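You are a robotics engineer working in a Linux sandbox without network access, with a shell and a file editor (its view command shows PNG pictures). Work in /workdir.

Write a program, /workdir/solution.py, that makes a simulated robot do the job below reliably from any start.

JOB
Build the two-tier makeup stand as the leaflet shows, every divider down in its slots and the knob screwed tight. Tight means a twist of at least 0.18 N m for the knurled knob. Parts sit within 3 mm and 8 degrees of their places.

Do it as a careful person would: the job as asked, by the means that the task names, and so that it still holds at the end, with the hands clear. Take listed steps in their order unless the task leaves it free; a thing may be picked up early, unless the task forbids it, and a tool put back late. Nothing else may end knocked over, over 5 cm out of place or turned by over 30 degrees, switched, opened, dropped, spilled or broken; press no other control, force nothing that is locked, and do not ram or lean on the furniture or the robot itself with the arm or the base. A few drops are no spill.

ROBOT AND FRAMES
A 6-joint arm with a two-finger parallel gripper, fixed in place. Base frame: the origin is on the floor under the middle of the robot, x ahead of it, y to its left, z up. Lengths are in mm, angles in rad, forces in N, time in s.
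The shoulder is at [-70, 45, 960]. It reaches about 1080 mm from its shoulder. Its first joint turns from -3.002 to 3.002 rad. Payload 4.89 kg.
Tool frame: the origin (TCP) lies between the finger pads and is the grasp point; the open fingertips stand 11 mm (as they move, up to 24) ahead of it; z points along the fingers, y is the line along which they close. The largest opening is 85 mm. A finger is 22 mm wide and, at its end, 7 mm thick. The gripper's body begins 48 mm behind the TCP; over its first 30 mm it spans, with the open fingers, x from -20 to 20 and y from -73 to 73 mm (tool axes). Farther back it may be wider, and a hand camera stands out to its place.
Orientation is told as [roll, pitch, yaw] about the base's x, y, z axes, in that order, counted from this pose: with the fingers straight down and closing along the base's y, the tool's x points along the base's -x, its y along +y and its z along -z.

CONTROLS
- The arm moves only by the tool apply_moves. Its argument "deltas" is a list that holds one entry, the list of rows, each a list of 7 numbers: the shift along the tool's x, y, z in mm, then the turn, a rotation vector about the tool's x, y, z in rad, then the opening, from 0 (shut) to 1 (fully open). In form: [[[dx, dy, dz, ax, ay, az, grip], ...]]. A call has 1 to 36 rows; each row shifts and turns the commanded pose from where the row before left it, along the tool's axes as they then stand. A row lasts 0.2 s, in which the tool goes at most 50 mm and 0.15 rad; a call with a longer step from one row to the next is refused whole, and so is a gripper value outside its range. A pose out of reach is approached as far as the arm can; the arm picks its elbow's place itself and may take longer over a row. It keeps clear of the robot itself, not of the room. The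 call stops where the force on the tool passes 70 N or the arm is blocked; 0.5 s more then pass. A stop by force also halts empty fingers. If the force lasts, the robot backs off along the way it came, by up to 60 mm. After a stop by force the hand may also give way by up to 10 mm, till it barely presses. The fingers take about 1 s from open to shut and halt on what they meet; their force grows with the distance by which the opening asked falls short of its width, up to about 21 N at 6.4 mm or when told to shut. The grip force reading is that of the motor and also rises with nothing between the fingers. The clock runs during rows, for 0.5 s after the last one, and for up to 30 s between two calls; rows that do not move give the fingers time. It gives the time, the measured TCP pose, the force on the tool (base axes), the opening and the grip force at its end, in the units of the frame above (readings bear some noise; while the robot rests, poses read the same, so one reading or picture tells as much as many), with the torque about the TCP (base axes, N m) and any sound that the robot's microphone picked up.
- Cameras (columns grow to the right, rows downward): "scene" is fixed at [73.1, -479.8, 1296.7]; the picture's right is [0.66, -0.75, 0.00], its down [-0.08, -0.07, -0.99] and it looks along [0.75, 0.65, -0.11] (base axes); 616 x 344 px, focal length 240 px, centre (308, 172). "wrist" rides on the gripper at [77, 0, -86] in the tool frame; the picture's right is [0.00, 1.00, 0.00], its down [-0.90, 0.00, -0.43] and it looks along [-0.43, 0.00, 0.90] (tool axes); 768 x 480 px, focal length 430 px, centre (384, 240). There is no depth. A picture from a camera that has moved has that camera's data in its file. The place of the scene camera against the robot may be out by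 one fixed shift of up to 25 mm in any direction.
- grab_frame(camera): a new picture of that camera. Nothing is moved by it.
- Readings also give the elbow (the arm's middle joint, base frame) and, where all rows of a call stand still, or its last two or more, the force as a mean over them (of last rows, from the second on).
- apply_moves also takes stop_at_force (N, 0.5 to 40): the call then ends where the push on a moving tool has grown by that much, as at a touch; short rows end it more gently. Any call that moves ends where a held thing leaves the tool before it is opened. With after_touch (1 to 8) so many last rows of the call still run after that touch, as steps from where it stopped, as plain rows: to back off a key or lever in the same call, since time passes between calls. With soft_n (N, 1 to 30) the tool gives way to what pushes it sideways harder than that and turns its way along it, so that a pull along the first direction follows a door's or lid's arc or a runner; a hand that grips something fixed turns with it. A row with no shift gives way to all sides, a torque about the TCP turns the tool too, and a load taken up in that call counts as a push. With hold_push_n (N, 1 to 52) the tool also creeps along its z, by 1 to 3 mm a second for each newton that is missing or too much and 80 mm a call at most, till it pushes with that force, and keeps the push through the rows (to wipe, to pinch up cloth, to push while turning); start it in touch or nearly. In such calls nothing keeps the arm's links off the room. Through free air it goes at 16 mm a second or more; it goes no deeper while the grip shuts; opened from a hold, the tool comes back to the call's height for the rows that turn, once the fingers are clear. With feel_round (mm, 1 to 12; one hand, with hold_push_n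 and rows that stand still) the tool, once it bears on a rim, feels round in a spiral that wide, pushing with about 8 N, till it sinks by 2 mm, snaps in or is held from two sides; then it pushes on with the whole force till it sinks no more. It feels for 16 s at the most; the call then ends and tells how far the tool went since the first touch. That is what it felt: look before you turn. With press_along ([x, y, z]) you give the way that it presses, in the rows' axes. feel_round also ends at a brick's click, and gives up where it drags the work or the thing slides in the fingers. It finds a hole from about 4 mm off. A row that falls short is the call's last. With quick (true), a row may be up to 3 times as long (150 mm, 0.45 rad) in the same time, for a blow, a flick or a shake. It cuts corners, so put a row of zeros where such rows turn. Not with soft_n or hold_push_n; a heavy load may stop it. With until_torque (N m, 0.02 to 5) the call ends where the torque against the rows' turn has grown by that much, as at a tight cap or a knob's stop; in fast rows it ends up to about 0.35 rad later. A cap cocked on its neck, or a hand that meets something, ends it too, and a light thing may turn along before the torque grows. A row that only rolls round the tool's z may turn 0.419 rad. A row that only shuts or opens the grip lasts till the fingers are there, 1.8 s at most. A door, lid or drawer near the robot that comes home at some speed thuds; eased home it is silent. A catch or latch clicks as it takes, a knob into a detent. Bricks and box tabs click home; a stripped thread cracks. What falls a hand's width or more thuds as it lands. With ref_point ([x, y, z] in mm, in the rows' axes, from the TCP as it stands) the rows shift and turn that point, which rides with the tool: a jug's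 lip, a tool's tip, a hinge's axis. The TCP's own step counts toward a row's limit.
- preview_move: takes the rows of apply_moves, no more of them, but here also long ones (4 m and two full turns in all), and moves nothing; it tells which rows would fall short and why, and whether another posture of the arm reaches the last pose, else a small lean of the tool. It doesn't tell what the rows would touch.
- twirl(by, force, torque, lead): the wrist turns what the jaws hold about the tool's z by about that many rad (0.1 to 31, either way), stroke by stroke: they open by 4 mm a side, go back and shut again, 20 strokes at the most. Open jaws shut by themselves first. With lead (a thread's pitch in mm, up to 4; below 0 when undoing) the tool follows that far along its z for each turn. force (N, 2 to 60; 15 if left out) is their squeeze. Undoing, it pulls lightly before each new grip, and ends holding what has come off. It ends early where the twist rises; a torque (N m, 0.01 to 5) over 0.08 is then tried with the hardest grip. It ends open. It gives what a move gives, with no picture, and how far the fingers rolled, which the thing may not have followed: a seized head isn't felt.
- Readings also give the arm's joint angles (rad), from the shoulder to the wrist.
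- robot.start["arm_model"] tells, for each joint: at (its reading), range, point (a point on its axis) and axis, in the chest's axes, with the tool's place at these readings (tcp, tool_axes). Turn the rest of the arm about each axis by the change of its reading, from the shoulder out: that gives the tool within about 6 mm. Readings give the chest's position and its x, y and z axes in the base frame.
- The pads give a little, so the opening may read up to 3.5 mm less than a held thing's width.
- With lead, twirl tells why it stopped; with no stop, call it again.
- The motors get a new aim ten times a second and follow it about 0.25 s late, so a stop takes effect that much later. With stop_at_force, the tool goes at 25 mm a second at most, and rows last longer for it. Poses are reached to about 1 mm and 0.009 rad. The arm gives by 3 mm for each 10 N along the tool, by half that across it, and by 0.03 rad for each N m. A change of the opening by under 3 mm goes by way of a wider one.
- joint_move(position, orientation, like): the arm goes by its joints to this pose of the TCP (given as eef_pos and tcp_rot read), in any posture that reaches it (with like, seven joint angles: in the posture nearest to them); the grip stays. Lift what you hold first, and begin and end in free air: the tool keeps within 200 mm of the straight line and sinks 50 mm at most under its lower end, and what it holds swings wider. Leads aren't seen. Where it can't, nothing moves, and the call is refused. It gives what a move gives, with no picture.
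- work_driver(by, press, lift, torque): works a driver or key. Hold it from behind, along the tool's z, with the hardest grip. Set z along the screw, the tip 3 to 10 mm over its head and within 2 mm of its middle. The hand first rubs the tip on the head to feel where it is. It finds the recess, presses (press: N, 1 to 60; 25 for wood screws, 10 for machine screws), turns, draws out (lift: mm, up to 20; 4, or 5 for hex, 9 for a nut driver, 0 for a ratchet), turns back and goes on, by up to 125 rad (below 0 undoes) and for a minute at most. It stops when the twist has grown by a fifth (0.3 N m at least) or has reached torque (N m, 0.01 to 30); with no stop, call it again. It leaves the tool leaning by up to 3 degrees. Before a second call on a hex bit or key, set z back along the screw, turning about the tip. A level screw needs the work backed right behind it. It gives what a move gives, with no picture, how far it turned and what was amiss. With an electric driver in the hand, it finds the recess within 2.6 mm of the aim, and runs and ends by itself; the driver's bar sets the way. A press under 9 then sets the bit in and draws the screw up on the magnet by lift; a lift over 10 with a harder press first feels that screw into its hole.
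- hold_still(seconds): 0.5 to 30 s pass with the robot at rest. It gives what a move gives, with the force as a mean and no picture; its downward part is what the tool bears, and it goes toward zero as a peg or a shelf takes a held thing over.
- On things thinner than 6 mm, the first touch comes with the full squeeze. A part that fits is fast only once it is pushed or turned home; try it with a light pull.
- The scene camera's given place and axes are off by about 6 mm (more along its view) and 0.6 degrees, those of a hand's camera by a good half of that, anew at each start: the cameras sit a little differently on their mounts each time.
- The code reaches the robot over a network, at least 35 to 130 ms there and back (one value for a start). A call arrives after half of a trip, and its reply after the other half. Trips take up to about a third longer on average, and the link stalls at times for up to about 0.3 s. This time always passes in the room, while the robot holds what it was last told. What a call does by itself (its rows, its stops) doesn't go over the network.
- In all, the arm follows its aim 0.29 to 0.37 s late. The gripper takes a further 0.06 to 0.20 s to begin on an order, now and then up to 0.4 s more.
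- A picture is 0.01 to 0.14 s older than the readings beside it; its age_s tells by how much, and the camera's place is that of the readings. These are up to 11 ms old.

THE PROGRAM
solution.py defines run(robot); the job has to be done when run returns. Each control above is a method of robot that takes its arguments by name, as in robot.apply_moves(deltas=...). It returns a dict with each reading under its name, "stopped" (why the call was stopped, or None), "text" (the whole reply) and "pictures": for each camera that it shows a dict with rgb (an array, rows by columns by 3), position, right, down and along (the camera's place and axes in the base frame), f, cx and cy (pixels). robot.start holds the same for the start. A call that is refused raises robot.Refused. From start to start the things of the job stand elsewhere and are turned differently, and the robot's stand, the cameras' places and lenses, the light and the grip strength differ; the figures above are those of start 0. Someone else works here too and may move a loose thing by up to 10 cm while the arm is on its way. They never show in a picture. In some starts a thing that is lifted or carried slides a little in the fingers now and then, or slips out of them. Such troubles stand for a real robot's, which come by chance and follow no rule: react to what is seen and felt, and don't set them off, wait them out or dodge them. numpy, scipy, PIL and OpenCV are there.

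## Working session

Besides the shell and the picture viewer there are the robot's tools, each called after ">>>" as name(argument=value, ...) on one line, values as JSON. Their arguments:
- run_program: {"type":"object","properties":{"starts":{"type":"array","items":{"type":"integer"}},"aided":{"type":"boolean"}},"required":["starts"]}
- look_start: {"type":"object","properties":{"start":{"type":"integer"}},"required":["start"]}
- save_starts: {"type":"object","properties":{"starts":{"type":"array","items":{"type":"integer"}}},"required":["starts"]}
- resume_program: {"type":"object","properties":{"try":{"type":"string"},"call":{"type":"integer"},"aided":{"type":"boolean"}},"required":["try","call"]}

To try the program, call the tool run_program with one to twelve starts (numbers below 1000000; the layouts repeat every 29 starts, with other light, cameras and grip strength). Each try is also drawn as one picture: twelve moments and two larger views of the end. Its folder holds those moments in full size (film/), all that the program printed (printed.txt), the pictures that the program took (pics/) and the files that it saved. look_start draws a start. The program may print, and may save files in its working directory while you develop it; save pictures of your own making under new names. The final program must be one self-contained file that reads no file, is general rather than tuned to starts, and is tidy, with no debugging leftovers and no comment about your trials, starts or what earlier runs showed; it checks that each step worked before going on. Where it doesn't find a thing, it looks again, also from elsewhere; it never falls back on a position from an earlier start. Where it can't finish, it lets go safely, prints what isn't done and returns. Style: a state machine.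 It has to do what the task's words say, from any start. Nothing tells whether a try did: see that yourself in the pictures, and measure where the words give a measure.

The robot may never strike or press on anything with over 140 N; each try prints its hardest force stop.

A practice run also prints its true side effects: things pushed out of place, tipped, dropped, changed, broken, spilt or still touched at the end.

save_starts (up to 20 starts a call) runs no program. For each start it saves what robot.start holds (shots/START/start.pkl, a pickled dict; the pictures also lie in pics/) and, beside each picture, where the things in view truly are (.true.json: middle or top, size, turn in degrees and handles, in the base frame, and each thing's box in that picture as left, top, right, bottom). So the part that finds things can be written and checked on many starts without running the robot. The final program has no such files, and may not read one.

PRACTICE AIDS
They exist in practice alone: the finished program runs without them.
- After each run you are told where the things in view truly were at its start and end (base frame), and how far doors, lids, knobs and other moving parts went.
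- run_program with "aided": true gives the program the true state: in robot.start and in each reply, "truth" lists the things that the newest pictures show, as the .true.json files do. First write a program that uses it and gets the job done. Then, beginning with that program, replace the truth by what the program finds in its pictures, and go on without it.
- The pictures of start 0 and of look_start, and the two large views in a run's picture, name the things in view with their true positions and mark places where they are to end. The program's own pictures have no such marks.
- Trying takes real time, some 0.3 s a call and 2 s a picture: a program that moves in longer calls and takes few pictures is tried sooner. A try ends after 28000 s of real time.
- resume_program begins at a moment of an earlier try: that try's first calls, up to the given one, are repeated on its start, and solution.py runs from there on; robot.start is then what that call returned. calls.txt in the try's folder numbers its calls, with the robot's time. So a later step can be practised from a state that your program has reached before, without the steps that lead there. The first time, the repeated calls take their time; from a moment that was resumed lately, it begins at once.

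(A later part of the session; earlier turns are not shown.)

```bash
cd /workdir && cat mk.sh && wc -l src/* && cat src/a_geometry.py src/b_arm.py src/c_parts.py src/z_dev.py
```

```text
#!/bin/sh
# dev build; "sh mk.sh final" leaves the wrapper out
cd /workdir
if [ "$1" = final ]; then cat src/[a-f]_*.py > solution.py; else cat src/[a-f]_*.py src/z_dev.py > solution.py; fi
python3 -m py_compile solution.py && rm -rf __pycache__ && wc -l solution.py
   91 src/a_geometry.py
  188 src/b_arm.py
  110 src/c_parts.py
  265 src/d_vision.py
  281 src/e_scene.py
  402 src/f_job.py
   74 src/z_dev.py
 1411 total
"""Builds the two-tier makeup stand of the leaflet and screws its knob tight.

The program is a state machine (class Job). It finds every part with the wrist
camera, which it first calibrates on the rim of the stand's base, and fits the
parts in the leaflet's order. Lengths are in mm, angles in rad, forces in N.
A pose is a 4 x 4 matrix in the robot's base frame.
"""
import itertools
from collections import Counter
from dataclasses import dataclass

import cv2
import numpy as np
from scipy.ndimage import gaussian_filter1d
from scipy.spatial.transform import Rotation

# ------------------------------------------------------------------ geometry

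UP = np.array([0.0, 0.0, 1.0])
QUARTER = np.pi / 2
FINGERS_DOWN = np.diag([-1.0, 1.0, -1.0])


def frame(position=(0, 0, 0), axes=np.eye(3)):
    pose = np.eye(4)
    pose[:3, :3], pose[:3, 3] = axes, position
    return pose


def turn(vector):
    return Rotation.from_rotvec(vector).as_matrix()


def turn_between(start, goal):
    """The rotation vector, in the axes of start, that leads to goal."""
    return Rotation.from_matrix(start[:3, :3].T @ goal[:3, :3]).as_rotvec()


def upright(position, yaw=0.0):
    return frame(position, turn(yaw * UP))


def spun(pose, angle):
    """The pose, turned about its own z axis."""
    return pose @ upright((0, 0, 0), angle)


def shifted(pose, shift):
    return frame(pose[:3, 3] + shift, pose[:3, :3])


def turned(pose, vector, about):
    rotation = turn(vector)
    return frame(about + rotation @ (pose[:3, 3] - about), rotation @ pose[:3, :3])


def apply(pose, points):
    return np.asarray(points, float) @ pose[:3, :3].T + pose[:3, 3]


def inverse(pose):
    return frame(-pose[:3, :3].T @ pose[:3, 3], pose[:3, :3].T)


def direction(angle):
    return np.array([np.cos(angle), np.sin(angle), 0.0])


def wrap(angle, period=2 * np.pi):
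    return (angle + period / 2) % period - period / 2


def yaw_of(pose):
    return np.arctan2(pose[1, 0], pose[0, 0])


def gap(first, second):
    """The level distance between two points."""
    return np.hypot(first[0] - second[0], first[1] - second[1])


def attitude(heading, lean=0.0, roll=0.0):
    """Tool axes: the camera faces the heading, and the fingers lean toward it."""
    return Rotation.from_euler('xyz', [roll, -lean, heading]).as_matrix() @ FINGERS_DOWN


def heading_lean_roll(pose):
    roll, pitch, yaw = Rotation.from_matrix(pose[:3, :3] @ FINGERS_DOWN).as_euler('xyz')
    return yaw, -pitch, roll




# ----------------------------------------------------------------------- arm

FULL_OPENING = 85.0
CAMERA = frame([77.0, 0.0, -86.7], turn([0, -0.445, 0]) @ turn(QUARTER * UP))
ARM_LENGTH, WRIST_SIDE, WRIST_LINK, HAND_LENGTH = 817.0, 134.0, 100.0, 242.0
WRIST_RANGE = 2.9
MOST_ROWS = 36
TOUCH, BEARING = 6.0, 2.0   # the forces that stop a move, and that show the tool to rest on something
GIVE = 0.45                 # mm for each N that the tool pushes down


def fingertip(opening):
    """How far the fingertips stand ahead of the TCP."""
    return np.sqrt(57.5 ** 2 - (opening / 2 - 5.6) ** 2) - 33.0


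class Arm:
    """Moves the tool to absolute poses by keeping track of the commanded pose (aim)."""

    def __init__(self, robot):
        self.robot = robot
        self.reading = robot.start
        self.aim = self.pose
        self.grip = FULL_OPENING
        first_joint = robot.start['arm_model']['point'][0]
        self.shoulder = np.add(robot.start['chest position'], first_joint)

    @property
    def pose(self):
        roll, pitch, yaw = self.reading['tcp_rot']
        return frame(self.reading['eef_pos'], attitude(yaw, -pitch, roll))

    @property
    def opening(self):
        return self.reading['opening']

    @property
    def force(self):
        return np.array(self.reading.get('mean force', self.reading['ft_force']))

    def bearing(self, point):
        return np.arctan2(point[1] - self.shoulder[1], point[0] - self.shoulder[0])

    def around(self, bearing, radius, z):
        return self.shoulder * [1, 1, 0] + radius * direction(bearing) + z * UP

    def posture(self, pose):
        """The reach that is left at a pose, and the last joint's angle there."""
        along = pose[:3, 2]
        wrist = pose[:3, 3] - HAND_LENGTH * along - self.shoulder
        radius = max(np.hypot(*wrist[:2]), WRIST_SIDE + 1)
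        swing = np.arctan2(wrist[1], wrist[0]) - np.arcsin(WRIST_SIDE / radius)
        side = direction(swing + QUARTER)
        link = np.cross(along, side)
        link /= np.linalg.norm(link)
        forearm_end = wrist - WRIST_LINK * link - WRIST_SIDE * side
        twist = np.arctan2(link @ pose[:3, 1], np.cross(link, along) @ pose[:3, 1])
        return ARM_LENGTH - np.linalg.norm(forearm_end), twist

    def reaches(self, pose, margin=8.0):
        spare, twist = self.posture(pose)
        return spare > margin and abs(twist) < WRIST_RANGE

    def within_reach(self, pose):
        """The pose, drawn toward the robot as far as it has to be."""
        for _ in range(100):
            if self.posture(pose)[0] > 4:
                break
            pose = shifted(pose, -5 * direction(self.bearing(pose[:3, 3])))
        return pose

    def viewpoint(self, target, distance, heading=0.0, lean=0.0, aside=0.0):
        """A pose within reach for a look at the target. The heading counts from the target's bearing."""
        bearing = self.bearing(target)
        axes = attitude(bearing + heading, lean)
        pose = frame(target + axes @ ([0, aside, 0] - apply(CAMERA, distance * UP)), axes)
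        for _ in range(12):
            if self.posture(pose)[0] > 10:
                break
            pose = turned(pose, -0.05 * direction(bearing + QUARTER), target)
        return self.within_reach(pose)

    def correct(self, pose):
        """Draws the aim toward a measured pose. The arm moves in small steps, so a small difference counts in part."""
        shift, rotation = (pose - self.aim)[:3, 3], turn_between(self.aim, pose)
        if np.linalg.norm(shift) < 2 and np.linalg.norm(rotation) < 0.015:
            pose = frame(self.aim[:3, 3] + 0.4 * shift, self.aim[:3, :3] @ turn(0.2 * rotation))
        self.aim = pose

    def follow(self, path, rest=0, guard=None):
        """Runs one row to each pose of the path, then rows of rest; tells whether it got to the end.

        guard stops the move at that rise of the force.
        """
        path = [self.aim] + list(path)
        path += path[-1:] * rest
        options = {'stop_at_force': guard} if guard else {}
        for start in range(0, len(path) - 1, MOST_ROWS):
            part = path[start:start + MOST_ROWS + 1]
            rows = [[*apply(inverse(a), b[:3, 3]), *turn_between(a, b), self.grip / FULL_OPENING]
                    for a, b in zip(part, part[1:])]
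            self.reading = self.robot.apply_moves(deltas=[np.array(rows).tolist()], **options)
            if self.reading['stopped'] or np.linalg.norm(self.pose[:3, 3] - part[-1][:3, 3]) > 20:
                self.aim = self.stopping_place(part)
                return False
        self.aim = path[-1]
        return True

    def stopping_place(self, path):
        """The commanded pose after a move that ended early."""
        here = self.pose[:3, 3]
        start, way = path[0][:3, 3], path[-1][:3, 3] - path[0][:3, 3]
        on_line = start + way * ((here - start) @ way) / max(way @ way, 1e-9)
        straight = np.linalg.norm(turn_between(path[0], path[-1])) < 0.03
        if straight and np.linalg.norm(on_line - here) < 3:
            return frame(on_line, path[-1][:3, :3])
        return self.pose

    def line(self, goal, step=30.0, **options):
        """Moves straight to the goal, by at most step in a row."""
        way, rotation = goal[:3, 3] - self.aim[:3, 3], turn_between(self.aim, goal)
        count = int(np.ceil(max(1, np.linalg.norm(way) / step, np.linalg.norm(rotation) / 0.13)))
        shares = np.arange(1, count + 1) / count
        return self.follow([frame(self.aim[:3, 3] + s * way, self.aim[:3, :3] @ turn(s * rotation))
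                            for s in shares], **options)

    def rise(self, height, step=30.0, **options):
        return self.line(shifted(self.aim, height * UP), step, **options)

    def feel(self, depth):
        """Lowers the tool by depth in short steps, giving way sideways; tells whether nothing bore it up."""
        count = int(np.ceil(depth / 1.5))
        for _ in range(count):
            give = np.clip(0.1 * self.force, -0.4, 0.4) * [1, 1, 0]
            self.line(shifted(self.aim, give - depth / count * UP), rest=3)
            if self.force[2] > BEARING:
                return False
        return True

    def sink(self, depth, step=4.0):
        """Lowers the tool by depth, past whatever only brushes it; tells whether it got there."""
        floor = self.aim[2, 3] - depth
        while self.aim[2, 3] > floor + 0.1:
            if not self.rise(floor - self.aim[2, 3], step, guard=TOUCH):
                if not self.feel(min(self.aim[2, 3] - floor, 4.5)):
                    return False
        return True

    def ease(self):
        """Takes the push off what the tool bears on."""
        self.rise(GIVE * max(self.force[2], 0.0))

    def travel(self, goal, height):
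        """Goes round the robot to the goal, with the TCP at least at this height on the way."""
        def polar(pose):
            position = pose[:3, 3]
            heading, lean, roll = heading_lean_roll(pose)
            bearing, twist = self.bearing(position), self.posture(pose)[1]
            ahead = wrap(heading - bearing + twist) - twist
            return np.array([bearing, gap(position, self.shoulder), position[2], ahead, lean, roll])

        def placed(bearing, radius, z, ahead, lean, roll):
            return self.within_reach(frame(self.around(bearing, radius, z), attitude(bearing + ahead, lean, roll)))

        stops = np.array([polar(self.aim)] * 2 + [polar(goal)] * 2)
        stops[1:3, 2] = np.maximum(stops[1:3, 2], height)
        path = []
        for a, b in zip(stops, stops[1:]):
            change = np.abs(b - a)
            length = np.linalg.norm([change[0] * max(a[1], b[1]), change[1], change[2]])
            angle = np.linalg.norm([b[0] + b[3] - a[0] - a[3], change[4], change[5]])
            count = int(np.ceil(max(length / 32, angle / 0.12) - 1e-6))
            path += [placed(*(a + (b - a) * (i + 1) / count)) for i in range(count)]
            path += path[-1:] * (count > 0)
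        return self.follow(path or [goal])

    def open(self, opening):
        """Sets the opening (0 shuts the grip) and waits for the fingers."""
        self.grip = opening
        self.follow([self.aim])

    def twirl(self, **options):
        """Turns what is between the fingers stroke by stroke; gives the reason why it stopped."""
        self.reading = self.robot.twirl(**options)
        self.aim, self.grip = self.pose, self.opening
        return self.reading['stopped'] or ''


# --------------------------------------------------------------------- parts
# A part's own frame has its origin in the middle of its underside.

TABLE = 740.0
RACK_FLOOR, RACK_PITCH = TABLE + 6, 36.0
POST_TOP, STUD_TOP = TABLE + 125, TABLE + 142
SLOT_END = 11.0     # from the stand's axis to a divider's inner end


def circle(radius, z, first=0.0, last=2 * np.pi, count=49):
    angles = np.linspace(first, last, count)
    return np.c_[radius * np.cos(angles), radius * np.sin(angles), np.full(count, z)]


def cylinder(radius, bottom, top):
    return np.r_[circle(radius, bottom)[1:], circle(radius, top)[1:]]


def box(xs, ys, zs):
    return np.array(list(itertools.product(xs, ys, zs)), float)


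def plate(length, height, thickness=4.0, corner=3.0):
    """A standing plate with rounded corners."""
    x, z = circle(corner, 0, 0.01, 2 * np.pi - 0.01, 24)[:, :2].T
    x, z = x + np.sign(x) * (length / 2 - corner), z + np.sign(z) * (height / 2 - corner)
    return np.array([[a, y, b + height / 2] for a, b in zip(x, z) for y in (-thickness / 2, thickness / 2)])


def edge(line, spacing):
    """Cuts a line into short pieces. Seen from above, an edge has its brighter side on the left."""
    line = np.asarray(line, float)
    along = np.r_[0, np.cumsum(np.linalg.norm(np.diff(line, axis=0), axis=1))]
    stops = np.linspace(0, along[-1], max(int(along[-1] / spacing), 1) + 1)
    points = np.array([np.interp(stops, along, line[:, i]) for i in range(3)]).T
    return np.stack([points[:-1], points[1:]], 1)


def fourfold(*edges):
    return np.concatenate([apply(upright((0, 0, 0), k * QUARTER), e) for k in range(4) for e in edges])


def rib_edges(first, last, z):
    return fourfold(*[edge([(a, y, z), (b, y, z)], 1.0) for a, b, y in (
        (first, last, 2.6), (last, first, 6.1), (last, first, -2.6), (first, last, -6.1))])


def hub_edges(z):
    return fourfold(edge(circle(19, z, 0.2, QUARTER - 0.2), 1.5),
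                    edge([(6.3, 5, z), (6.3, -5, z)], 1.5),
                    edge([(12, 2.35, z), (18, 2.35, z)], 1.5),
                    edge([(18, -2.35, z), (12, -2.35, z)], 1.5))


@dataclass
class Grip:
    """How a part is taken."""
    width: float            # between the fingers
    opening: float          # on the way to it
    low: float              # the height on the part of the fingertips
    high: float             # the height of the top of what they hold
    angle: float = 0.0      # from the part's x axis to the hand's heading


@dataclass(eq=False)
class Kind:
    """What all parts of one sort have in common."""
    name: str
    colour: str
    body: np.ndarray            # the corners of its convex hull
    seat: float                 # the height of its underside in the finished stand
    period: float = 0.0         # the turn after which it looks the same (0: round)
    grip: Grip = None
    rim: np.ndarray = None      # edges on its top that stand for its outline
    marks: np.ndarray = None    # further edges on its top

    @property
    def radius(self):
        return self.body[:, 0].max()

    @property
    def height(self):
        return self.body[:, 2].max()

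    def turns(self):
        """The turns about its axis that change nothing; of a round part, a choice of them."""
        return np.arange(0, 6.28, self.period or np.pi / 8)


BASE = Kind('base', 'white', cylinder(97.1, 4, 32), TABLE, QUARTER, None,
            edge(circle(97.1, 31.9, count=181), 3.4), rib_edges(86, 92, 29))
TIER = Kind('upper tier', 'white', cylinder(75.1, 0, 18), TABLE + 78, QUARTER, Grip(21, 42, 5.3, 16),
            edge(circle(75.1, 17.9, count=181), 2.7), rib_edges(64, 70, 15))
TALL_HUB = Kind('tall hub', 'brass', cylinder(19, 0, 62), TABLE + 16, QUARTER,
                Grip(38, 58, 43, 62, QUARTER / 2), marks=hub_edges(62))
SHORT_HUB = Kind('short hub', 'brass', cylinder(19, 0, 30), TABLE + 94, QUARTER,
                 Grip(38, 58, 8, 30, QUARTER / 2), marks=hub_edges(30))
TALL_DIVIDER = Kind('tall divider', 'teal', plate(82, 60), TABLE + 16, np.pi, Grip(4, 22, 39, 60))
SHORT_DIVIDER = Kind('short divider', 'pink', plate(60, 40), TABLE + 82, np.pi, Grip(4, 22, 18, 40))
DISC = Kind('top disc', 'white', np.r_[cylinder(25, 1, 8), cylinder(24, 0, 9)], TABLE + 124,
            grip=Grip(50, 70, 0.4, 9))
KNOB = Kind('knob', 'brass', np.r_[cylinder(15, 8, 22), cylinder(12.3, 8, 25), cylinder(9, 0, 8)], TABLE + 133,
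            grip=Grip(30, 50, 5, 22))

POST = np.r_[box((-6, 6), (-6, 6), (16, 121)), box((-3.5, 3.5), (-3.5, 3.5), (121, 142))]
RACKS = {TALL_DIVIDER: box((-30, 30), (-78, 78), (-6, 12)), SHORT_DIVIDER: box((-22, 22), (-78, 78), (-6, 12))}
DIVIDERS = {TALL_DIVIDER: (TALL_HUB, BASE), SHORT_DIVIDER: (SHORT_HUB, TIER)}   # and what holds their ends
LEAFLET = [TALL_HUB, *[TALL_DIVIDER] * 4, TIER, SHORT_HUB, *[SHORT_DIVIDER] * 4, DISC, KNOB]


# ---- development wrapper (not part of the final file)
import time, traceback, pickle, os, sys
np.set_printoptions(precision=2, suppress=True, linewidth=200)
_LOG = open('log.txt', 'w')
_S = dict(clock=0.0, truth=[], pics=0, job=None)
def log(*a): print('%6.1f' % _S['clock'], *a, file=_LOG, flush=True)
def P(p): return 'None' if p is None else '[%.1f %.1f %.1f y%.1f]' % (*p[:3, 3], np.degrees(yaw_of(p)))
_NAMES = {'base': 'stand base', 'knob': 'knurled knob'}
def truth_near(kind, pose):
    c = apply(pose, kind.height / 2 * UP)
    ts = [t for t in _S['truth'] if t['name'] == _NAMES.get(kind.name, kind.name)]
    if not ts: return ''
    t = min(ts, key=lambda t: np.linalg.norm(np.array(t['centre']) - c))
    d = c - t['centre']
    if kind is BASE: d[2] = 0
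    return 'err(%.1f %.1f %.1f y%.1f t%s)' % (*d, np.degrees(wrap(yaw_of(pose) - np.radians(t['yaw']), kind.period)) if kind.period else 0, t.get('tilt'))
class Spy:
    def __init__(s, robot): s._r = robot; s.start = robot.start; s.Refused = robot.Refused; s.n = 0
    def __getattr__(s, name):
        f = getattr(s._r, name)
        def call(**kw):
            r = f(**kw); s.n += 1; _S['n'] = s.n
            _S['clock'] = r.get('clock', _S['clock'])
            if name == 'grab_frame':
                _S['truth'] = r.get('truth', []); _S['pics'] += 1
            elif name == 'twirl': log('   #%d twirl' % s.n, r['eef_pos'], r.get('fingers rolled'), r['stopped'])
            elif r.get('stopped'): log('   #%d stop' % s.n, r['eef_pos'], r['ft_force'], r['stopped'][:60])
            for l in r['text'].split('\n'):
                if 'sound' in l or 'hear' in l: log('   #%d' % s.n, l)
            return r
        return call
def wrapm(cls, name, after):
    f = getattr(cls, name)
    def g(self, *a, **k):
        r = f(self, *a, **k); after(self, r, *a, **k); return r
    g.__name__ = name; setattr(cls, name, g)
def _state(name):
    f = getattr(Job, name)
    def g(self):
        log('#%d p%d' % (_S.get('n', 0), _S['pics']), name.upper(), self.kind.name if self.scene.loose() else '', 'w%.1f' % self.arm.opening,
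            'under %.1f' % self.underside() if self.held is not None else '', 'F', self.arm.force)
        pickle.dump(dict(state=name, mount=self.mount, base=self.scene.base, fitted=[(k.name, p) for k, p in self.scene.fitted],
             seen={k.name: v for k, v in self.scene.seen.items()}, racks={k.name: v for k, v in self.scene.racks.items()}, vacated=self.scene.vacated,
             bearings=self.scene.table_bearings, aim=self.arm.aim, armgrip=self.arm.grip, n=_S.get('n', 0), pics=_S['pics'], opening=self.arm.opening,
             own={k: v for k, v in vars(self).items() if k in ('pose', 'grip', 'held', 'slot', 'angle', 'drop', 'misses')}), _STATES); _STATES.flush()
        return f(self)
    g.__name__ = name; setattr(Job, name, g)
_STATES = open('states.pkl', 'wb')
for _n in 'survey calibrate_camera locate choose_grip grasp lift carry bring_nearer dropped find_stand align insert withdraw release start_thread tighten inspect finish'.split():
    if hasattr(Job, _n): _state(_n)
wrapm(View, 'fit', lambda s, r, kind, pose, *a, **k: log('      p%d fit' % _S['pics'], kind.name, P(r[0]), 'share %.2f' % r[1], 'd', (r[0] - pose)[:3, 3], '%.1f' % np.degrees(wrap(yaw_of(r[0]) - yaw_of(pose))), truth_near(kind, r[0])))
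wrapm(Scene, 'sightings', lambda s, r, view, kind, hidden: r and log('      p%d see' % _S['pics'], kind.name, [('%.2f' % sc, P(ps[0]), truth_near(kind, ps[0])) for sc, ps in {'%.2f' % x[0]: x for x in r}.values()]))
wrapm(Job, 'choose_grip', lambda s, r: log('   grip lean %.2f slot' % heading_lean_roll(s.grip)[1], s.slot))
wrapm(Job, 'measure_hold', lambda s, r: log('   held', (s.held - inverse(s.grip))[:3, 3], turn_between(s.held, inverse(s.grip))))
_look = Job.look
def _lk(self):
    aim = self.arm.aim; v = _look(self)
    if self.held is not None: log('      p%d held' % _S['pics'], truth_near(self.kind, v.tool @ self.held), 'tool-aim', (v.tool - aim)[:3, 3], 1000 * turn_between(aim, v.tool))
    return v
Job.look = _lk
wrapm(Arm, 'feel', lambda s, r, depth: log('      feel %.1f' % depth, r, 'aim z %.1f' % s.aim[2, 3], s.force, s.reading['moment']))
_cal = calibrate
def calibrate(views, bases):
    r = _cal(views, bases); log('   mount', r[0][:3, 3], 1000 * turn_between(np.eye(4), r[0]), 'share %.2f' % r[2]); return r
wrapm(Job, 'give_up', lambda s, r, reason: log('GAVE UP', reason))
def run(robot):
    t = time.time()
    try:
        Job(Spy(robot)).run()
    except Exception:
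        log('CRASH', traceback.format_exc())
    log('END real %.0f cpu %.0f pics %d' % (time.time() - t, time.process_time(), _S['pics']))
```

```bash
cd /workdir && cat src/f_job.py
```

```text
# ----------------------------------------------------------------------- job

SURVEY_RINGS = ((540, 1210), (700, 1160), (440, 1160))  # the camera's distance from the shoulder, and its height
SURVEY_STEP = 0.35
CALIBRATION_VIEWS = ((1.6, 460, 190), (1.7, 235, 0), (0, 460, -190), (-1.6, 460, 190), (-1.7, 235, 0), (0, 235, 0))
NUDGES = (0.0, 0.0, 0.6, -0.6, 1.2, -1.2, 0.0, 1.8, -1.8)   # sideways, from try to try
LEAD_IN = 1.5           # a divider enters the hub's slot this far out from its place
PITCH = 1.25            # of the knob's thread
TIGHT = 0.28            # N m
MOST_VISITS = 12        # to one state for one part


class Stuck(Exception):
    """The job can't go on; the text says why."""


class Job:
    """The state machine: each state is a method that gives the next state."""

    def __init__(self, robot):
        self.robot = robot
        self.arm = Arm(robot)
        self.scene = Scene()
        self.planner = Planner(self.arm, self.scene)
        self.mount = np.eye(4)      # how the camera sits, against where it is said to be
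        self.visits = Counter()
        self.pose = None            # where the next part stands
        self.grip = None            # the tool's pose in its frame, as planned
        self.held = None            # its pose in the tool's frame, while it is held
        self.slot = None            # which of the four slots a divider goes into
        self.angle = 0.0            # the part's turn on its seat
        self.drop = 0.0             # how far over its seat it is let go
        self.misses = 0             # how often it has failed to go in

    def run(self):
        state = self.survey
        try:
            while state:
                self.visits[state] += 1
                if self.visits[state] > MOST_VISITS:
                    raise Stuck(f'the step "{state.__name__}" keeps failing')
                state = state()
        except (Stuck, self.robot.Refused) as reason:
            self.give_up(reason)

    @property
    def kind(self):
        return LEAFLET[len(self.scene.fitted)]

    # Looking.

    def look(self):
        """Takes a picture, which also tells exactly where the tool is."""
        view = View(self.robot.grab_frame(camera='wrist')['pictures']['wrist'], self.mount, self.arm.opening)
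        self.arm.correct(view.tool)
        return view

    def look_from(self, pose):
        self.arm.grip = FULL_OPENING
        self.arm.travel(pose, FREE_HEIGHT)
        return self.look()

    def look_at_stand(self, heading=0.0, distance=235.0):
        top = self.scene.tray().seat + 45
        return self.look_from(self.arm.viewpoint(self.scene.base[:3, 3] * [1, 1, 0] + top * UP, distance, heading))

    def sweep(self, rings):
        """Yields views of the whole table, ring by ring round the robot."""
        arm, bearings = self.arm, self.scene.table_bearings
        for radius, z in rings:
            done = set()
            while steps := set(range(round(min(bearings) / SURVEY_STEP + 1),
                                     round(max(bearings) / SURVEY_STEP))) - done:
                step = min(steps, key=lambda step: abs(step * SURVEY_STEP - arm.bearing(arm.aim[:3, 3])))
                done.add(step)
                view = self.look_from(arm.viewpoint(arm.around(step * SURVEY_STEP, radius, z), 0, lean=-0.18))
                self.scene.note_table(view, arm)
                yield view

    # States: finding things.

    def survey(self):
        """Looks over the table for the base and all parts."""
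        scene = self.scene
        scene.seen.pop(BASE, None)
        scene.table_bearings += [self.arm.bearing(self.arm.aim[:3, 3]) + side for side in (-0.7, 0.7)]
        for ring in SURVEY_RINGS:
            for view in self.sweep([ring]):
                scene.note(view, [BASE] + scene.loose(), view.fingers)
            if len(scene.seen) > len(scene.loose()):
                break
        if BASE not in scene.seen:
            raise Stuck('the base is nowhere to be seen')
        return self.calibrate_camera

    def calibrate_camera(self):
        """Measures the camera's mount, and the base, from views all round the base."""
        place = self.scene.seen[BASE][1][0][:3, 3]
        views, bases = [], []
        for heading, distance, aside in CALIBRATION_VIEWS:
            view = self.look_from(self.arm.viewpoint(place + 40 * UP, distance, heading, aside=aside))
            found = self.scene.sightings(view, BASE, view.fingers)
            if not found:
                return self.survey
            self.scene.seen[BASE] = max(found, key=first)
            rough = self.scene.seen[BASE][1][0]
            views.append(view)
            bases.append(view.fit(BASE, rough, (8, 8, 8, 0.02, 0.02, 0), view.fingers, (12, 6, 3), marks=False)[0])
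            if gap(rough[:3, 3], place) > 25:
                return self.calibrate_camera
            place = rough[:3, 3]
        mount, base, rim_share = calibrate(views, bases)
        base, share = view.measure(BASE, base, view.fingers)
        if min(rim_share, share) < 0.7:
            return self.calibrate_camera
        self.mount, self.scene.base = mount, base
        return self.locate

    def locate(self):
        """Finds the next part: where it was last seen, else anywhere on the table."""
        if self.kind in self.scene.seen and self.look_closely():
            return self.choose_grip
        for view in self.sweep(SURVEY_RINGS):
            self.scene.note(view, self.scene.loose(), view.fingers)
            if self.kind in self.scene.seen and self.look_closely():
                return self.choose_grip
        raise Stuck(f'no {self.kind.name} is to be seen standing on the table')

    def look_closely(self):
        """Measures the next part from near by, following it if it has been moved; tells whether it is there."""
        kind, scene, arm = self.kind, self.scene, self.arm
        poses = scene.seen.pop(kind)[1]
        for heading, distance in ((0, 280), (0, 280), (1.5, 330), (-1.5, 330)):
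            middle = np.mean([pose[:3, 3] for pose in poses], 0)
            if kind in DIVIDERS:
                heading += wrap(yaw_of(poses[0]) + QUARTER / 2 - arm.bearing(middle), QUARTER)
            view = self.look_from(arm.viewpoint(middle + kind.height / 2 * UP, distance, heading))
            scene.note(view, scene.loose(), view.fingers)
            if kind not in scene.seen:
                continue
            score, poses = scene.seen.pop(kind)
            fits = [view.measure(kind, pose, view.fingers | scene.stand_cover(view)) for pose in poses]
            stayed = gap(np.mean([pose[:3, 3] for pose in poses], 0), middle) < 30
            if stayed and min(share for _, share in fits) > 0.4:
                scene.seen[kind] = score, [pose for pose, _ in fits]
                return True
        return False

    # States: taking a part.

    def choose_grip(self):
        """Plans a grip by which the part can be fitted, or else one by which it can be brought nearer."""
        self.pose, self.grip, self.slot = self.planner.choose(self.kind)
        if self.grip is None:
            _, self.grip = next(self.planner.grips(self.kind, self.pose, self.scene.obstacles(but=[self.pose])),
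                                (None, None))
        if self.grip is None:
            raise Stuck(f'the hand can\'t get at the {self.kind.name}')
        return self.grasp

    def grasp(self):
        """Goes down round the part, shuts the fingers, and measures how it sits in them."""
        kind, arm = self.kind, self.arm
        hover = kind.height - kind.grip.low + 15
        arm.grip = kind.grip.opening
        arm.travel(shifted(self.pose @ self.grip, hover * UP), FREE_HEIGHT)
        if self.centre(hover) and arm.sink(hover - 3) and self.centre(0):
            arm.open(0)
            if self.holds():
                self.measure_hold()
                return self.lift
            arm.open(kind.grip.opening)
        arm.rise(hover, step=8.0)
        return self.locate

    def centre(self, height):
        """Measures the part and moves to a height over the grip on it; tells whether it is still there."""
        kind, view = self.kind, self.look()
        doubt = 0.5 if kind in DIVIDERS else 2, 2, 0, 0, 0, 0.03 * bool(kind.period)
        pose, share = view.fit(kind, self.pose, doubt, view.fingers, (10, 4, 2))
        if share > 0.35:
            self.pose = pose
            self.arm.line(shifted(pose @ self.grip, height * UP), step=2.0)
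        return share > 0.35

    def holds(self):
        return -3.5 < self.arm.opening - self.kind.grip.width < 3

    def measure_hold(self):
        """Measures the part in the shut fingers, which have drawn it to their middle."""
        kind, view = self.kind, self.look()
        across = view.tool[:3, 1] * [1, 1, 0]
        pose = shifted(self.pose, across * (across @ (view.tool - self.pose)[:3, 3]))
        if kind in DIVIDERS:
            pose = spun(pose, wrap(np.arctan2(across[1], across[0]) + QUARTER - yaw_of(pose), np.pi))
        else:
            fitted, share = view.fit(kind, pose, (1, 1, 0, 0, 0, 0.02 * bool(kind.period)), view.fingers)
            pose = fitted if share > 0.35 else pose
        self.pose, self.held = pose, inverse(view.tool) @ pose

    def lift(self):
        """Lifts the part clear of its neighbours."""
        kind, scene = self.kind, self.scene
        self.arm.rise(lift_off(kind), step=8.0)
        scene.take(kind, self.pose)
        self.misses = 0
        return self.carry if self.holds() else self.dropped

    def carry(self):
        """Brings the part over its seat."""
        kind, arm = self.kind, self.arm
        placing = self.planner.placing(kind, self.held, self.slot, self.scene.obstacles())
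        if placing is None:
            return self.bring_nearer
        self.angle, self.drop = placing
        goal = self.over_seat(CARRYING_HEIGHT)
        if kind is TIER:
            return self.find_stand
        arm.travel(goal, goal[2, 3])
        return self.align

    def bring_nearer(self):
        """Sets the part down where a grip is possible by which it can be fitted."""
        tool = None if self.kind in DIVIDERS else self.planner.resting_place(self.kind, self.held)
        if tool is None:
            raise Stuck(f'the hand can\'t bring the {self.kind.name} to its seat')
        self.scene.seen[self.kind] = 1.0, [tool @ self.held]
        self.set_down(tool)
        return self.locate

    def set_down(self, tool):
        height = tool[2, 3] + CARRYING_HEIGHT - TABLE
        self.arm.travel(shifted(tool, lift_off(self.kind) * UP), height)
        self.arm.sink(lift_off(self.kind) + 2, step=2.0)
        self.let_go()

    def let_go(self):
        self.arm.ease()
        self.arm.open(self.kind.grip.width + 12)
        self.arm.rise(30, step=6.0)
        self.held = None

    def dropped(self):
        """Starts anew on a part that has left the fingers."""
        pose, self.held = self.arm.aim @ self.held, None
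        if gap(pose[:3, 3], self.scene.base[:3, 3]) < 70:
            return self.inspect
        self.scene.seen.setdefault(self.kind, (0.0, [upright(np.r_[pose[:2, 3], TABLE], yaw_of(pose))]))
        return self.locate

    # States: fitting a part.

    def over_seat(self, height):
        """The tool's pose that puts the held part over its seat, with its underside at this height."""
        seat = self.scene.base @ self.scene.seat(self.kind, self.slot)
        nudge = NUDGES[self.misses % len(NUDGES)]
        if self.kind in DIVIDERS:
            seat = seat @ frame((LEAD_IN, nudge, 0))
        else:
            seat = seat @ upright(nudge * direction(self.misses), 0.03 * nudge)
        return shifted(spun(seat, self.angle), (height - self.kind.seat) * UP) @ inverse(self.held)

    def hidden_by_hand(self, view):
        """The pixels that the fingers and the held part cover, even if it has slid down."""
        body = apply(view.tool @ self.held, self.kind.body)
        return view.fingers | view.cover([np.r_[body, body - 8 * UP]], 4)

    def find_stand(self):
        """Measures the stand from beside it, where the held part doesn't hide it."""
        arm, scene = self.arm, self.scene
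        goal = self.over_seat(CARRYING_HEIGHT)
        inward = goal[:3, 1] * np.sign(goal[:3, 1] @ (arm.shoulder - goal[:3, 3]))
        for aside, up in ((200, 50), (-200, 120), (0, 120), (280, 170), (-280, 170)):
            arm.travel(arm.within_reach(shifted(goal, aside * inward + up * UP)), goal[2, 3])
            if not self.holds():
                return self.dropped
            last, view = scene.base, self.look()
            if scene.track(view, self.hidden_by_hand(view)):
                if gap(last[:3, 3], scene.base[:3, 3]) > 3:
                    return self.carry
                goal = self.over_seat(CARRYING_HEIGHT)
                arm.travel(goal, goal[2, 3])
                return self.align
        raise Stuck('the stand is no longer to be seen')

    def align(self):
        """Steers the part to just over the post or the hub's slot."""
        kind, arm, scene = self.kind, self.arm, self.scene
        if not self.holds():
            return self.dropped
        last, view = scene.base, self.look()
        if kind is not TIER and not scene.track(view, self.hidden_by_hand(view)):
            return self.find_stand
        if gap(last[:3, 3], scene.base[:3, 3]) > 3:
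            return self.carry
        arm.line(self.over_seat(CARRYING_HEIGHT), step=4.0)
        arm.sink(CARRYING_HEIGHT - entry(kind) - 10, step=5.0)
        self.steer(self.over_seat(entry(kind) + 10))
        return self.insert

    def steer(self, goal):
        """Shifts the tool till the point of the part that enters first is where it would be at the goal."""
        seat = self.scene.base @ self.scene.seat(self.kind, self.slot)
        thin = self.kind in DIVIDERS
        point = apply(inverse(goal), (goal @ self.held)[:3, 3] - thin * self.kind.radius * seat[:3, 0])
        for _ in range(3):
            error = (apply(goal, point) - apply(self.look().tool, point)) * [1, 1, 0]
            if np.all(np.abs(error @ seat[:3, :2]) < ((0.9, 0.35) if thin else 0.6)):
                break
            self.arm.line(shifted(self.arm.aim, error))

    def underside(self):
        return (self.arm.aim @ self.held)[2, 3]

    def sink_to(self, height, step=4.0):
        return self.arm.sink(self.underside() - height, step)

    def insert(self):
        """Lowers the part onto its seat; if it catches on the way, lifts it for another try."""
        kind, arm = self.kind, self.arm
        if kind in DIVIDERS:
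            outward = (self.scene.base @ self.scene.seat(kind, self.slot))[:3, 0]
            if self.sink_to(entry(kind) + 3, 1.0) and arm.feel(7.5):
                arm.line(shifted(arm.aim, -LEAD_IN * outward))
                if self.sink_to(kind.seat + 22):
                    self.sink_to(kind.seat + (self.drop or -5), 1.5)
        elif self.sink_to(max(POST_TOP - 10, kind.seat + 3), 1.5) and self.sink_to(kind.seat + self.drop + 12):
            self.sink_to(kind.seat + (self.drop or -5), 1.5)
        if not self.holds():
            return self.dropped
        slide = min(7 + 4 * self.misses, 15)     # the part may have slid down in the fingers
        if self.underside() < (STUD_TOP - 1 if kind is KNOB else kind.seat + self.drop) + slide:
            return self.start_thread if kind is KNOB else self.release
        return self.withdraw

    def withdraw(self):
        self.misses += 1
        self.arm.rise(CARRYING_HEIGHT - self.underside(), step=6.0)
        return self.carry

    def release(self):
        self.let_go()
        return self.inspect

    def start_thread(self):
        """Turns the knob without letting go, and tries with a light pull whether its thread has taken."""
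        arm = self.arm
        start, axis = arm.aim, (arm.aim @ self.held)[:3, 3]
        angles = np.arange(0.1, WRIST_RANGE - 0.5 - arm.posture(start)[1], 0.12)
        arm.follow([shifted(turned(start, -angle * UP, axis), -angle * PITCH / 2 / np.pi * UP) for angle in angles],
                   rest=3)
        arm.ease()
        arm.rise(1.6, rest=3)
        if arm.force[2] > -BEARING:
            return self.withdraw
        arm.rise(-1.6)
        return self.tighten

    def tighten(self):
        """Screws the knob down, until it has twice in a row resisted with the full torque."""
        arm, stops = self.arm, 0
        self.held = None
        for _ in range(8):
            reason = arm.twirl(by=15, force=15, torque=TIGHT, lead=PITCH)
            stops = stops + 1 if 'torque asked for' in reason else 0
            if stops == 2 or 'nothing' in reason:
                break
        arm.open(KNOB.grip.opening)
        arm.rise(40, step=6.0)
        if stops < 2:
            raise Stuck('the knob doesn\'t get tight')
        return self.inspect

    def inspect(self):
        """Checks in a picture that the part is on its seat, and goes on to the next."""
        kind, scene = self.kind, self.scene
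        for heading, distance in ((0, 235), (0.8, 235), (0, 400), (0, 235)):
            if kind in DIVIDERS:
                seat = scene.base @ scene.seat(kind, self.slot)
                heading += wrap(yaw_of(seat) + QUARTER - self.arm.bearing(seat[:3, 3]), np.pi)
            view = self.look_at_stand(heading, distance)
            if scene.confirm(view, kind, self.slot):
                self.visits.clear()
                return self.locate if scene.loose() else self.finish
        raise Stuck(f'the {kind.name} isn\'t on its seat')

    def finish(self):
        print('The stand is built and its knob is tight.')

    def give_up(self, reason):
        """Puts back what is in the hand, and says what isn't done."""
        if self.held is not None and self.holds():
            self.set_down(self.pose @ inverse(self.held))
        self.arm.rise(max(FREE_HEIGHT - self.arm.aim[2, 3], 0.0))
        left = ', '.join(f'{self.scene.left(kind)} x {kind.name}' for kind in self.scene.loose())
        print(f'Stopped: {reason}. Not fitted: {left}. The knob is not tight.')


def run(robot):
    Job(robot).run()
```

```bash
cd /workdir && cat src/d_vision.py
```

```text
# -------------------------------------------------------------------- vision

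UNSEEN = 0.45   # what a hidden pixel counts for in a match


def first(items):
    return items[0]


def finger_blocks(opening):
    """Convex blocks that make up both fingers, in the tool's frame."""
    y, z = opening / 2, fingertip(opening)
    pad = box((-11, 11), (y, y + 7.5), (z - 38, z))
    backing = np.r_[box((-8, 8), (y + 7, y + 10), (z - 8,)), box((-8, 8), (y + 7, y + 16), (z - 22, z - 40))]
    inner_link = np.r_[box((-19.5, 19.5), (y + 0.5, y + 14), (z - 50, z - 37)), box((-19.5, 19.5), (6, 19), (-84,))]
    outer_link = np.r_[box((-14, 14), (y + 8, y + 20), (z - 38, z - 50)),
                       box((-14, 14), (y + 24, y + 32), (z - 50, z - 66)),
                       box((-14, 14), (38, 68), (-90,))]
    return [block * [1, side, 1] for side in (1, -1) for block in (pad, backing, inner_link, outer_link)]


def grown(mask, margin):
    return cv2.dilate(np.uint8(mask), cv2.getStructuringElement(cv2.MORPH_ELLIPSE, (2 * margin + 1,) * 2)) > 0


def sample(image, pixels):
    pixels = np.asarray(pixels, np.float32)
    return cv2.remap(image, pixels[..., 0], pixels[..., 1], cv2.INTER_CUBIC, borderMode=cv2.BORDER_REPLICATE)


def robust_solve(misses, values, scale):
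    """Least squares that pay little heed to misses beyond scale, and hold the values near 0 +- 1."""
    for _ in range(8):
        miss = misses(values)
        slopes = np.array([misses(values + 1e-4 * unit) - miss for unit in np.eye(len(values))]).T / 1e-4
        weighted = slopes.T / (1 + (miss / scale) ** 2) / (3 * scale) ** 2
        values = values - np.linalg.solve(weighted @ slopes + np.eye(len(values)), weighted @ miss + values)
    return values


class View:
    """One picture of the wrist camera, and ways to find parts in it."""

    def __init__(self, picture, mount, opening):
        axes = np.array([picture['right'], picture['down'], picture['along']]).T
        self.given = frame(picture['position'], Rotation.from_matrix(axes).as_matrix())
        self.tool = self.given @ inverse(CAMERA)
        self.camera = self.given @ mount
        self.focal = picture['f']
        self.middle = np.array([picture['cx'], picture['cy']]) - 0.5
        self.size = picture['rgb'].shape[:2]
        self.fingers = self.cover([apply(self.tool, block) for block in finger_blocks(opening)], 3)
        self.tints, self.masks = self.sort_colours(np.asarray(picture['rgb'], np.float32))

    def sort_colours(self, rgb):
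        """For each colour of the parts, a tint that is high on them and a mask of them."""
        smooth = cv2.GaussianBlur(rgb, (0, 0), 0.8)
        most, least = smooth.max(2), smooth.min(2)
        grey = (least > 0.72 * most) & (most > 35) & (most < 140) & ~self.fingers
        table = np.median(smooth[grey], 0) if grey.mean() > 0.03 else np.full(3, 80.0)
        balance = np.float32(table.mean() / table)
        red, green, blue = cv2.split(rgb * balance)
        tints = {'white': (rgb * balance).min(2), 'brass': red - blue, 'teal': green - red, 'pink': red - green}
        red, green, blue = cv2.split(smooth * balance)
        most, least = (smooth * balance).max(2), (smooth * balance).min(2)
        golden = (red > green) & (green > 0.5 * red) & (blue < 0.4 * red) & (red - blue > 10)
        gleaming = (red > 225) & (green > 0.82 * red) & (blue < 0.7 * red)
        return tints, {'table': grey,
                       'white': (least > 0.7 * most) & (least > 1.6 * table.mean()),
                       'brass': grown(golden | gleaming, 2) & (blue < 0.72 * red),
                       'teal': (red < 0.72 * green) & (blue > 0.6 * green) & (green - red > 12),
                       'pink': (green < 0.8 * red) & (blue > 0.95 * green) & (red - green > 18)}

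    def project(self, points, camera=None):
        camera = self.camera if camera is None else camera
        seen = (np.asarray(points) - camera[:3, 3]) @ camera[:3, :3]
        return self.middle + self.focal * seen[..., :2] / np.maximum(seen[..., 2:], 5.0)

    def on_level(self, pixels, z):
        """The points at this height that pixels show."""
        rays = (pixels - self.middle) / self.focal @ self.camera[:3, :2].T + self.camera[:3, 2]
        return self.camera[:3, 3] + rays * (z - self.camera[2, 3]) / np.minimum(rays[..., 2:], -0.05)

    def cover(self, solids, margin=0, corner=(0, 0), size=None):
        """The pixels that convex solids cover, in the picture or in a window of it."""
        canvas = np.zeros(size or self.size, np.uint8)
        for solid in solids:
            pixels = np.clip(self.project(solid) - corner, -4000, 4000)
            cv2.fillConvexPoly(canvas, cv2.convexHull(np.int32(pixels * 16)), 1, shift=4)
        return grown(canvas, margin)

    def shows(self, pixels, hidden):
        column, row = np.rint(pixels).astype(int).T
        inside = (column > 3) & (column < self.size[1] - 4) & (row > 3) & (row < self.size[0] - 4)
        return inside & ~hidden[row * inside, column * inside]

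    # Rough places, by silhouettes.

    def evidence(self, colours, closing, hidden):
        """How much each pixel speaks for lying on a part, and for lying beside it."""
        mask = np.uint8(np.any([self.masks[colour] for colour in colours], 0) & ~hidden)
        mask = cv2.morphologyEx(mask, cv2.MORPH_CLOSE, np.ones((closing, closing), np.uint8)) > 0
        return [np.where(hidden, UNSEEN, layer).astype(np.float32) for layer in (mask, ~mask & ~self.masks['white'])]

    def match(self, solids, pose, reach, evidence):
        """Slides the silhouette of solids over the picture. Gives the best score (1 at most) and its pose."""
        placed = [apply(pose, solid) for solid in solids]
        pixels = self.project(np.concatenate(placed))
        if np.ptp(pixels, axis=0).max() > 900:
            return 0.0, pose
        corner = np.floor(pixels.min(0)).astype(int) - 12
        width, height = np.ceil(pixels.max(0)).astype(int) + 13 - corner
        inside = self.cover(placed, 0, corner, (height, width))
        slack = 1 + min(int(cv2.distanceTransform(np.uint8(inside), cv2.DIST_L2, 3).max() / 30), 8)
        beside = grown(inside, slack + 3) & ~grown(inside, slack)
        score = -1.0
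        for layer, shape in zip(evidence, (inside, beside)):
            window = cv2.warpAffine(layer, np.c_[np.eye(2), reach - corner], (width + 2 * reach, height + 2 * reach),
                                    flags=cv2.INTER_NEAREST, borderValue=UNSEEN)
            score = score + cv2.matchTemplate(window, np.float32(shape / shape.sum()), cv2.TM_CCORR)
        _, best, _, place = cv2.minMaxLoc(score)
        middle = np.concatenate(placed).mean(0)
        return best, shifted(pose, self.on_level(self.project(middle) + place - reach, middle[2]) - middle)

    def sightings(self, colours, solids, z, yaws, hidden):
        """Matches a shape that stands at height z to the patches of its colours: (score, pose) for each."""
        corners = np.concatenate(solids)
        level = z + corners[:, 2].mean()
        span = np.ptp(corners, axis=0).max() * self.focal / max(self.camera[2, 3] - level, 100.0)
        evidence = self.evidence(colours, 2 * int(span / 24 * (len(yaws) == 1)) + 1, hidden)
        mask = cv2.resize(np.float32(evidence[0] > UNSEEN), None, fx=0.25, fy=0.25, interpolation=cv2.INTER_AREA)
        near, far = (cv2.GaussianBlur(mask, (0, 0), span * share / 4, borderType=cv2.BORDER_CONSTANT)
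                     for share in (0.25, 0.5))
        patchiness, found = near - far, []
        refinements = [[np.eye(4)]] * 2
        if len(yaws) > 1:
            turns = [[upright((0, 0, 0), step * k) for k in range(-2, 3)] for step in (0.06, 0.02, 0.007)]
            refinements = turns[:2] + [[frame((0, RACK_PITCH * k, 0)) for k in range(-2, 3)]] + turns[1:]
        for _ in range(8):
            _, strength, _, spot = cv2.minMaxLoc(patchiness)
            if strength < 0.015:
                break
            cv2.circle(patchiness, spot, int(span / 6) + 1, 0.0, -1)
            place = self.on_level(4.0 * np.array(spot) + 1.5, level) * [1, 1, 0] + z * UP
            score, pose = max((self.match(solids, upright(place, yaw), int(span / 2), evidence) for yaw in yaws),
                              key=first)
            for changes in refinements if score > 0.2 else ():
                score, pose = max((self.match(solids, pose @ change, 12, evidence) for change in changes), key=first)
            found.append((score, pose))
        return found

    # Exact places, by edges.

    def outline(self, kind, pose):
        """The edges by which a part stands out in this view, in the part's frame."""
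        if kind.rim is not None:
            eye = apply(inverse(pose), self.camera[:3, 3])
            return kind.rim[kind.rim[:, 0, :2] @ eye[:2] < 1.05 * kind.radius ** 2]
        pixels = np.float32(self.project(apply(pose, kind.body)))
        hull = cv2.convexHull(pixels, clockwise=True, returnPoints=False)[:, 0]
        return edge(kind.body[np.r_[hull, hull[0]]], 1.0)

    def across(self, pieces):
        """The pixels in the middle of pieces of edge, and the normals toward their darker side."""
        ends = self.project(pieces)
        along = ends[:, 1] - ends[:, 0]
        return ends.mean(1), along[:, ::-1] * [-1, 1] / np.maximum(np.linalg.norm(along, axis=1, keepdims=True), 1e-6)

    def find_edges(self, colour, pieces, reach, hidden):
        """Looks for each piece of edge within reach pixels to either side of it.

        Gives the pixels found, the normals there, and which pieces were in view and were found.
        """
        middle, normal = self.across(pieces)
        steps = np.arange(-reach - 2, reach + 2.01, 0.25)
        profile = sample(self.tints[colour], middle[:, None] + normal[:, None] * steps[:, None])
        fall = -4 * gaussian_filter1d(profile, 3, axis=1, order=1, mode='nearest')
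        peaks = (fall[:, 8:-8] >= fall[:, 7:-9]) & (fall[:, 8:-8] > fall[:, 9:-7])
        merit = peaks * fall[:, 8:-8] * (1 - 0.5 * (steps[8:-8] / reach) ** 2)
        best = merit.argmax(1) + 8
        before, peak, after = (fall[np.arange(len(best)), best + k] for k in (-1, 0, 1))
        offset = steps[best] + 0.125 * (before - after) / np.minimum(before - 2 * peak + after, -1e-6)
        pixels = middle + normal * np.clip(offset, -reach, reach)[:, None]
        visible = self.shows(middle, hidden)
        return pixels, normal, visible, visible & (merit.max(1) > 2.5) & self.shows(pixels, hidden)

    def clearest(self, colour, pieces, poses, hidden):
        """The one of the poses at which these pieces of edge show the most contrast."""
        def contrast(pose):
            middle, normal = self.across(apply(pose, pieces))
            inner, outer = sample(self.tints[colour], [middle - 1.5 * normal, middle + 1.5 * normal])
            return np.sum(np.clip(inner - outer, -40, 40) * self.shows(middle, hidden))
        return max(poses, key=contrast)

    def edges(self, kind, pose):
        outline = self.outline(kind, pose)
        return outline if kind.marks is None else np.r_[outline, kind.marks]

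    def fit(self, kind, pose, doubt, hidden, reaches=(5, 3, 2), marks=True):
        """Moves a part's model onto its edges. Gives the pose and the share of its edges that fit.

        doubt says how far the pose may be out: three shifts, and three turns about a point
        near its top, in the part's axes.
        """
        doubt, pivot = np.asarray(doubt, float), (kind.height - 10) * UP
        free = np.flatnonzero(doubt)

        def moved(values):
            change = np.zeros(6)
            change[free] = values * doubt[free]
            return pose @ turned(frame(change[:3]), change[3:], pivot + change[:3])

        def misses(values):
            return ((self.project(apply(moved(values), pieces.mean(1))) - pixels) * normal).sum(1)

        best = np.zeros(len(free))
        for reach in reaches:
            pieces = (self.edges if marks and reach < 5 else self.outline)(kind, moved(best))
            pixels, normal, visible, found = self.find_edges(kind.colour, apply(moved(best), pieces), reach, hidden)
            if found.sum() < 12:
                return pose, 0.0
            best = robust_solve(lambda values: misses(values)[found], best, max(reach / 5, 0.4))
        return moved(best), np.sum(found & (np.abs(misses(best)) < 1.2)) / max(visible.sum(), 0.2 * len(pieces))

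    def measure(self, kind, pose, hidden):
        """Fits a standing part whose place is known to some mm and, unless it is a divider, whose turn is not."""
        if kind.period == QUARTER:
            pose = self.fit(kind, pose, (4, 4, 0, 0, 0, 0), hidden, (8, 4), marks=False)[0]
            turns = [spun(pose, angle) for angle in np.arange(-QUARTER / 2, QUARTER / 2, 0.012)]
            pose = self.clearest(kind.colour, kind.marks, turns, hidden)
        return self.fit(kind, pose, (3, 3, 0, 0, 0, 0.05 * bool(kind.period)), hidden)


def calibrate(views, bases):
    """Finds how the camera sits on its mount from views of the base and its rough pose in each.

    Gives the mount, the base's pose and the least share of the rim that fits in any view.
    """
    doubt = np.array([5, 5, 5, 0.01, 0.01, 0.01, 20, 20, 0.1])
    start = upright(np.r_[np.mean([base[:2, 3] for base in bases], 0), TABLE])

    def unpack(values):
        change = values * doubt
        return frame(change[:3], turn(change[3:6])), shifted(start, change[6:])

    def misses(values):
        trial_mount, trial_base = unpack(values)
        return [((view.project(apply(trial_base, points), view.given @ trial_mount) - pixels) * normal).sum(1)
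                for view, (points, pixels, normal, _) in zip(views, seen)]

    best = np.zeros(9)
    for reach, scale in ((2, 5.0), (4, 1.0), (2, 0.4)):
        seen = []
        for view, base in zip(views, bases):
            pieces = view.outline(BASE, base)
            pixels, normal, visible, found = view.find_edges('white', apply(base, pieces), reach, view.fingers)
            seen.append((pieces.mean(1)[found], pixels[found], normal[found], max(visible.sum(), 30)))
        best = robust_solve(lambda values: np.concatenate(misses(values)), best, scale)
        mount, base = unpack(best)
        bases = [base] * len(views)
        for view in views:
            view.camera = view.given @ mount
    return mount, base, min(np.sum(np.abs(miss) < 0.9) / item[3] for miss, item in zip(misses(best), seen))
```

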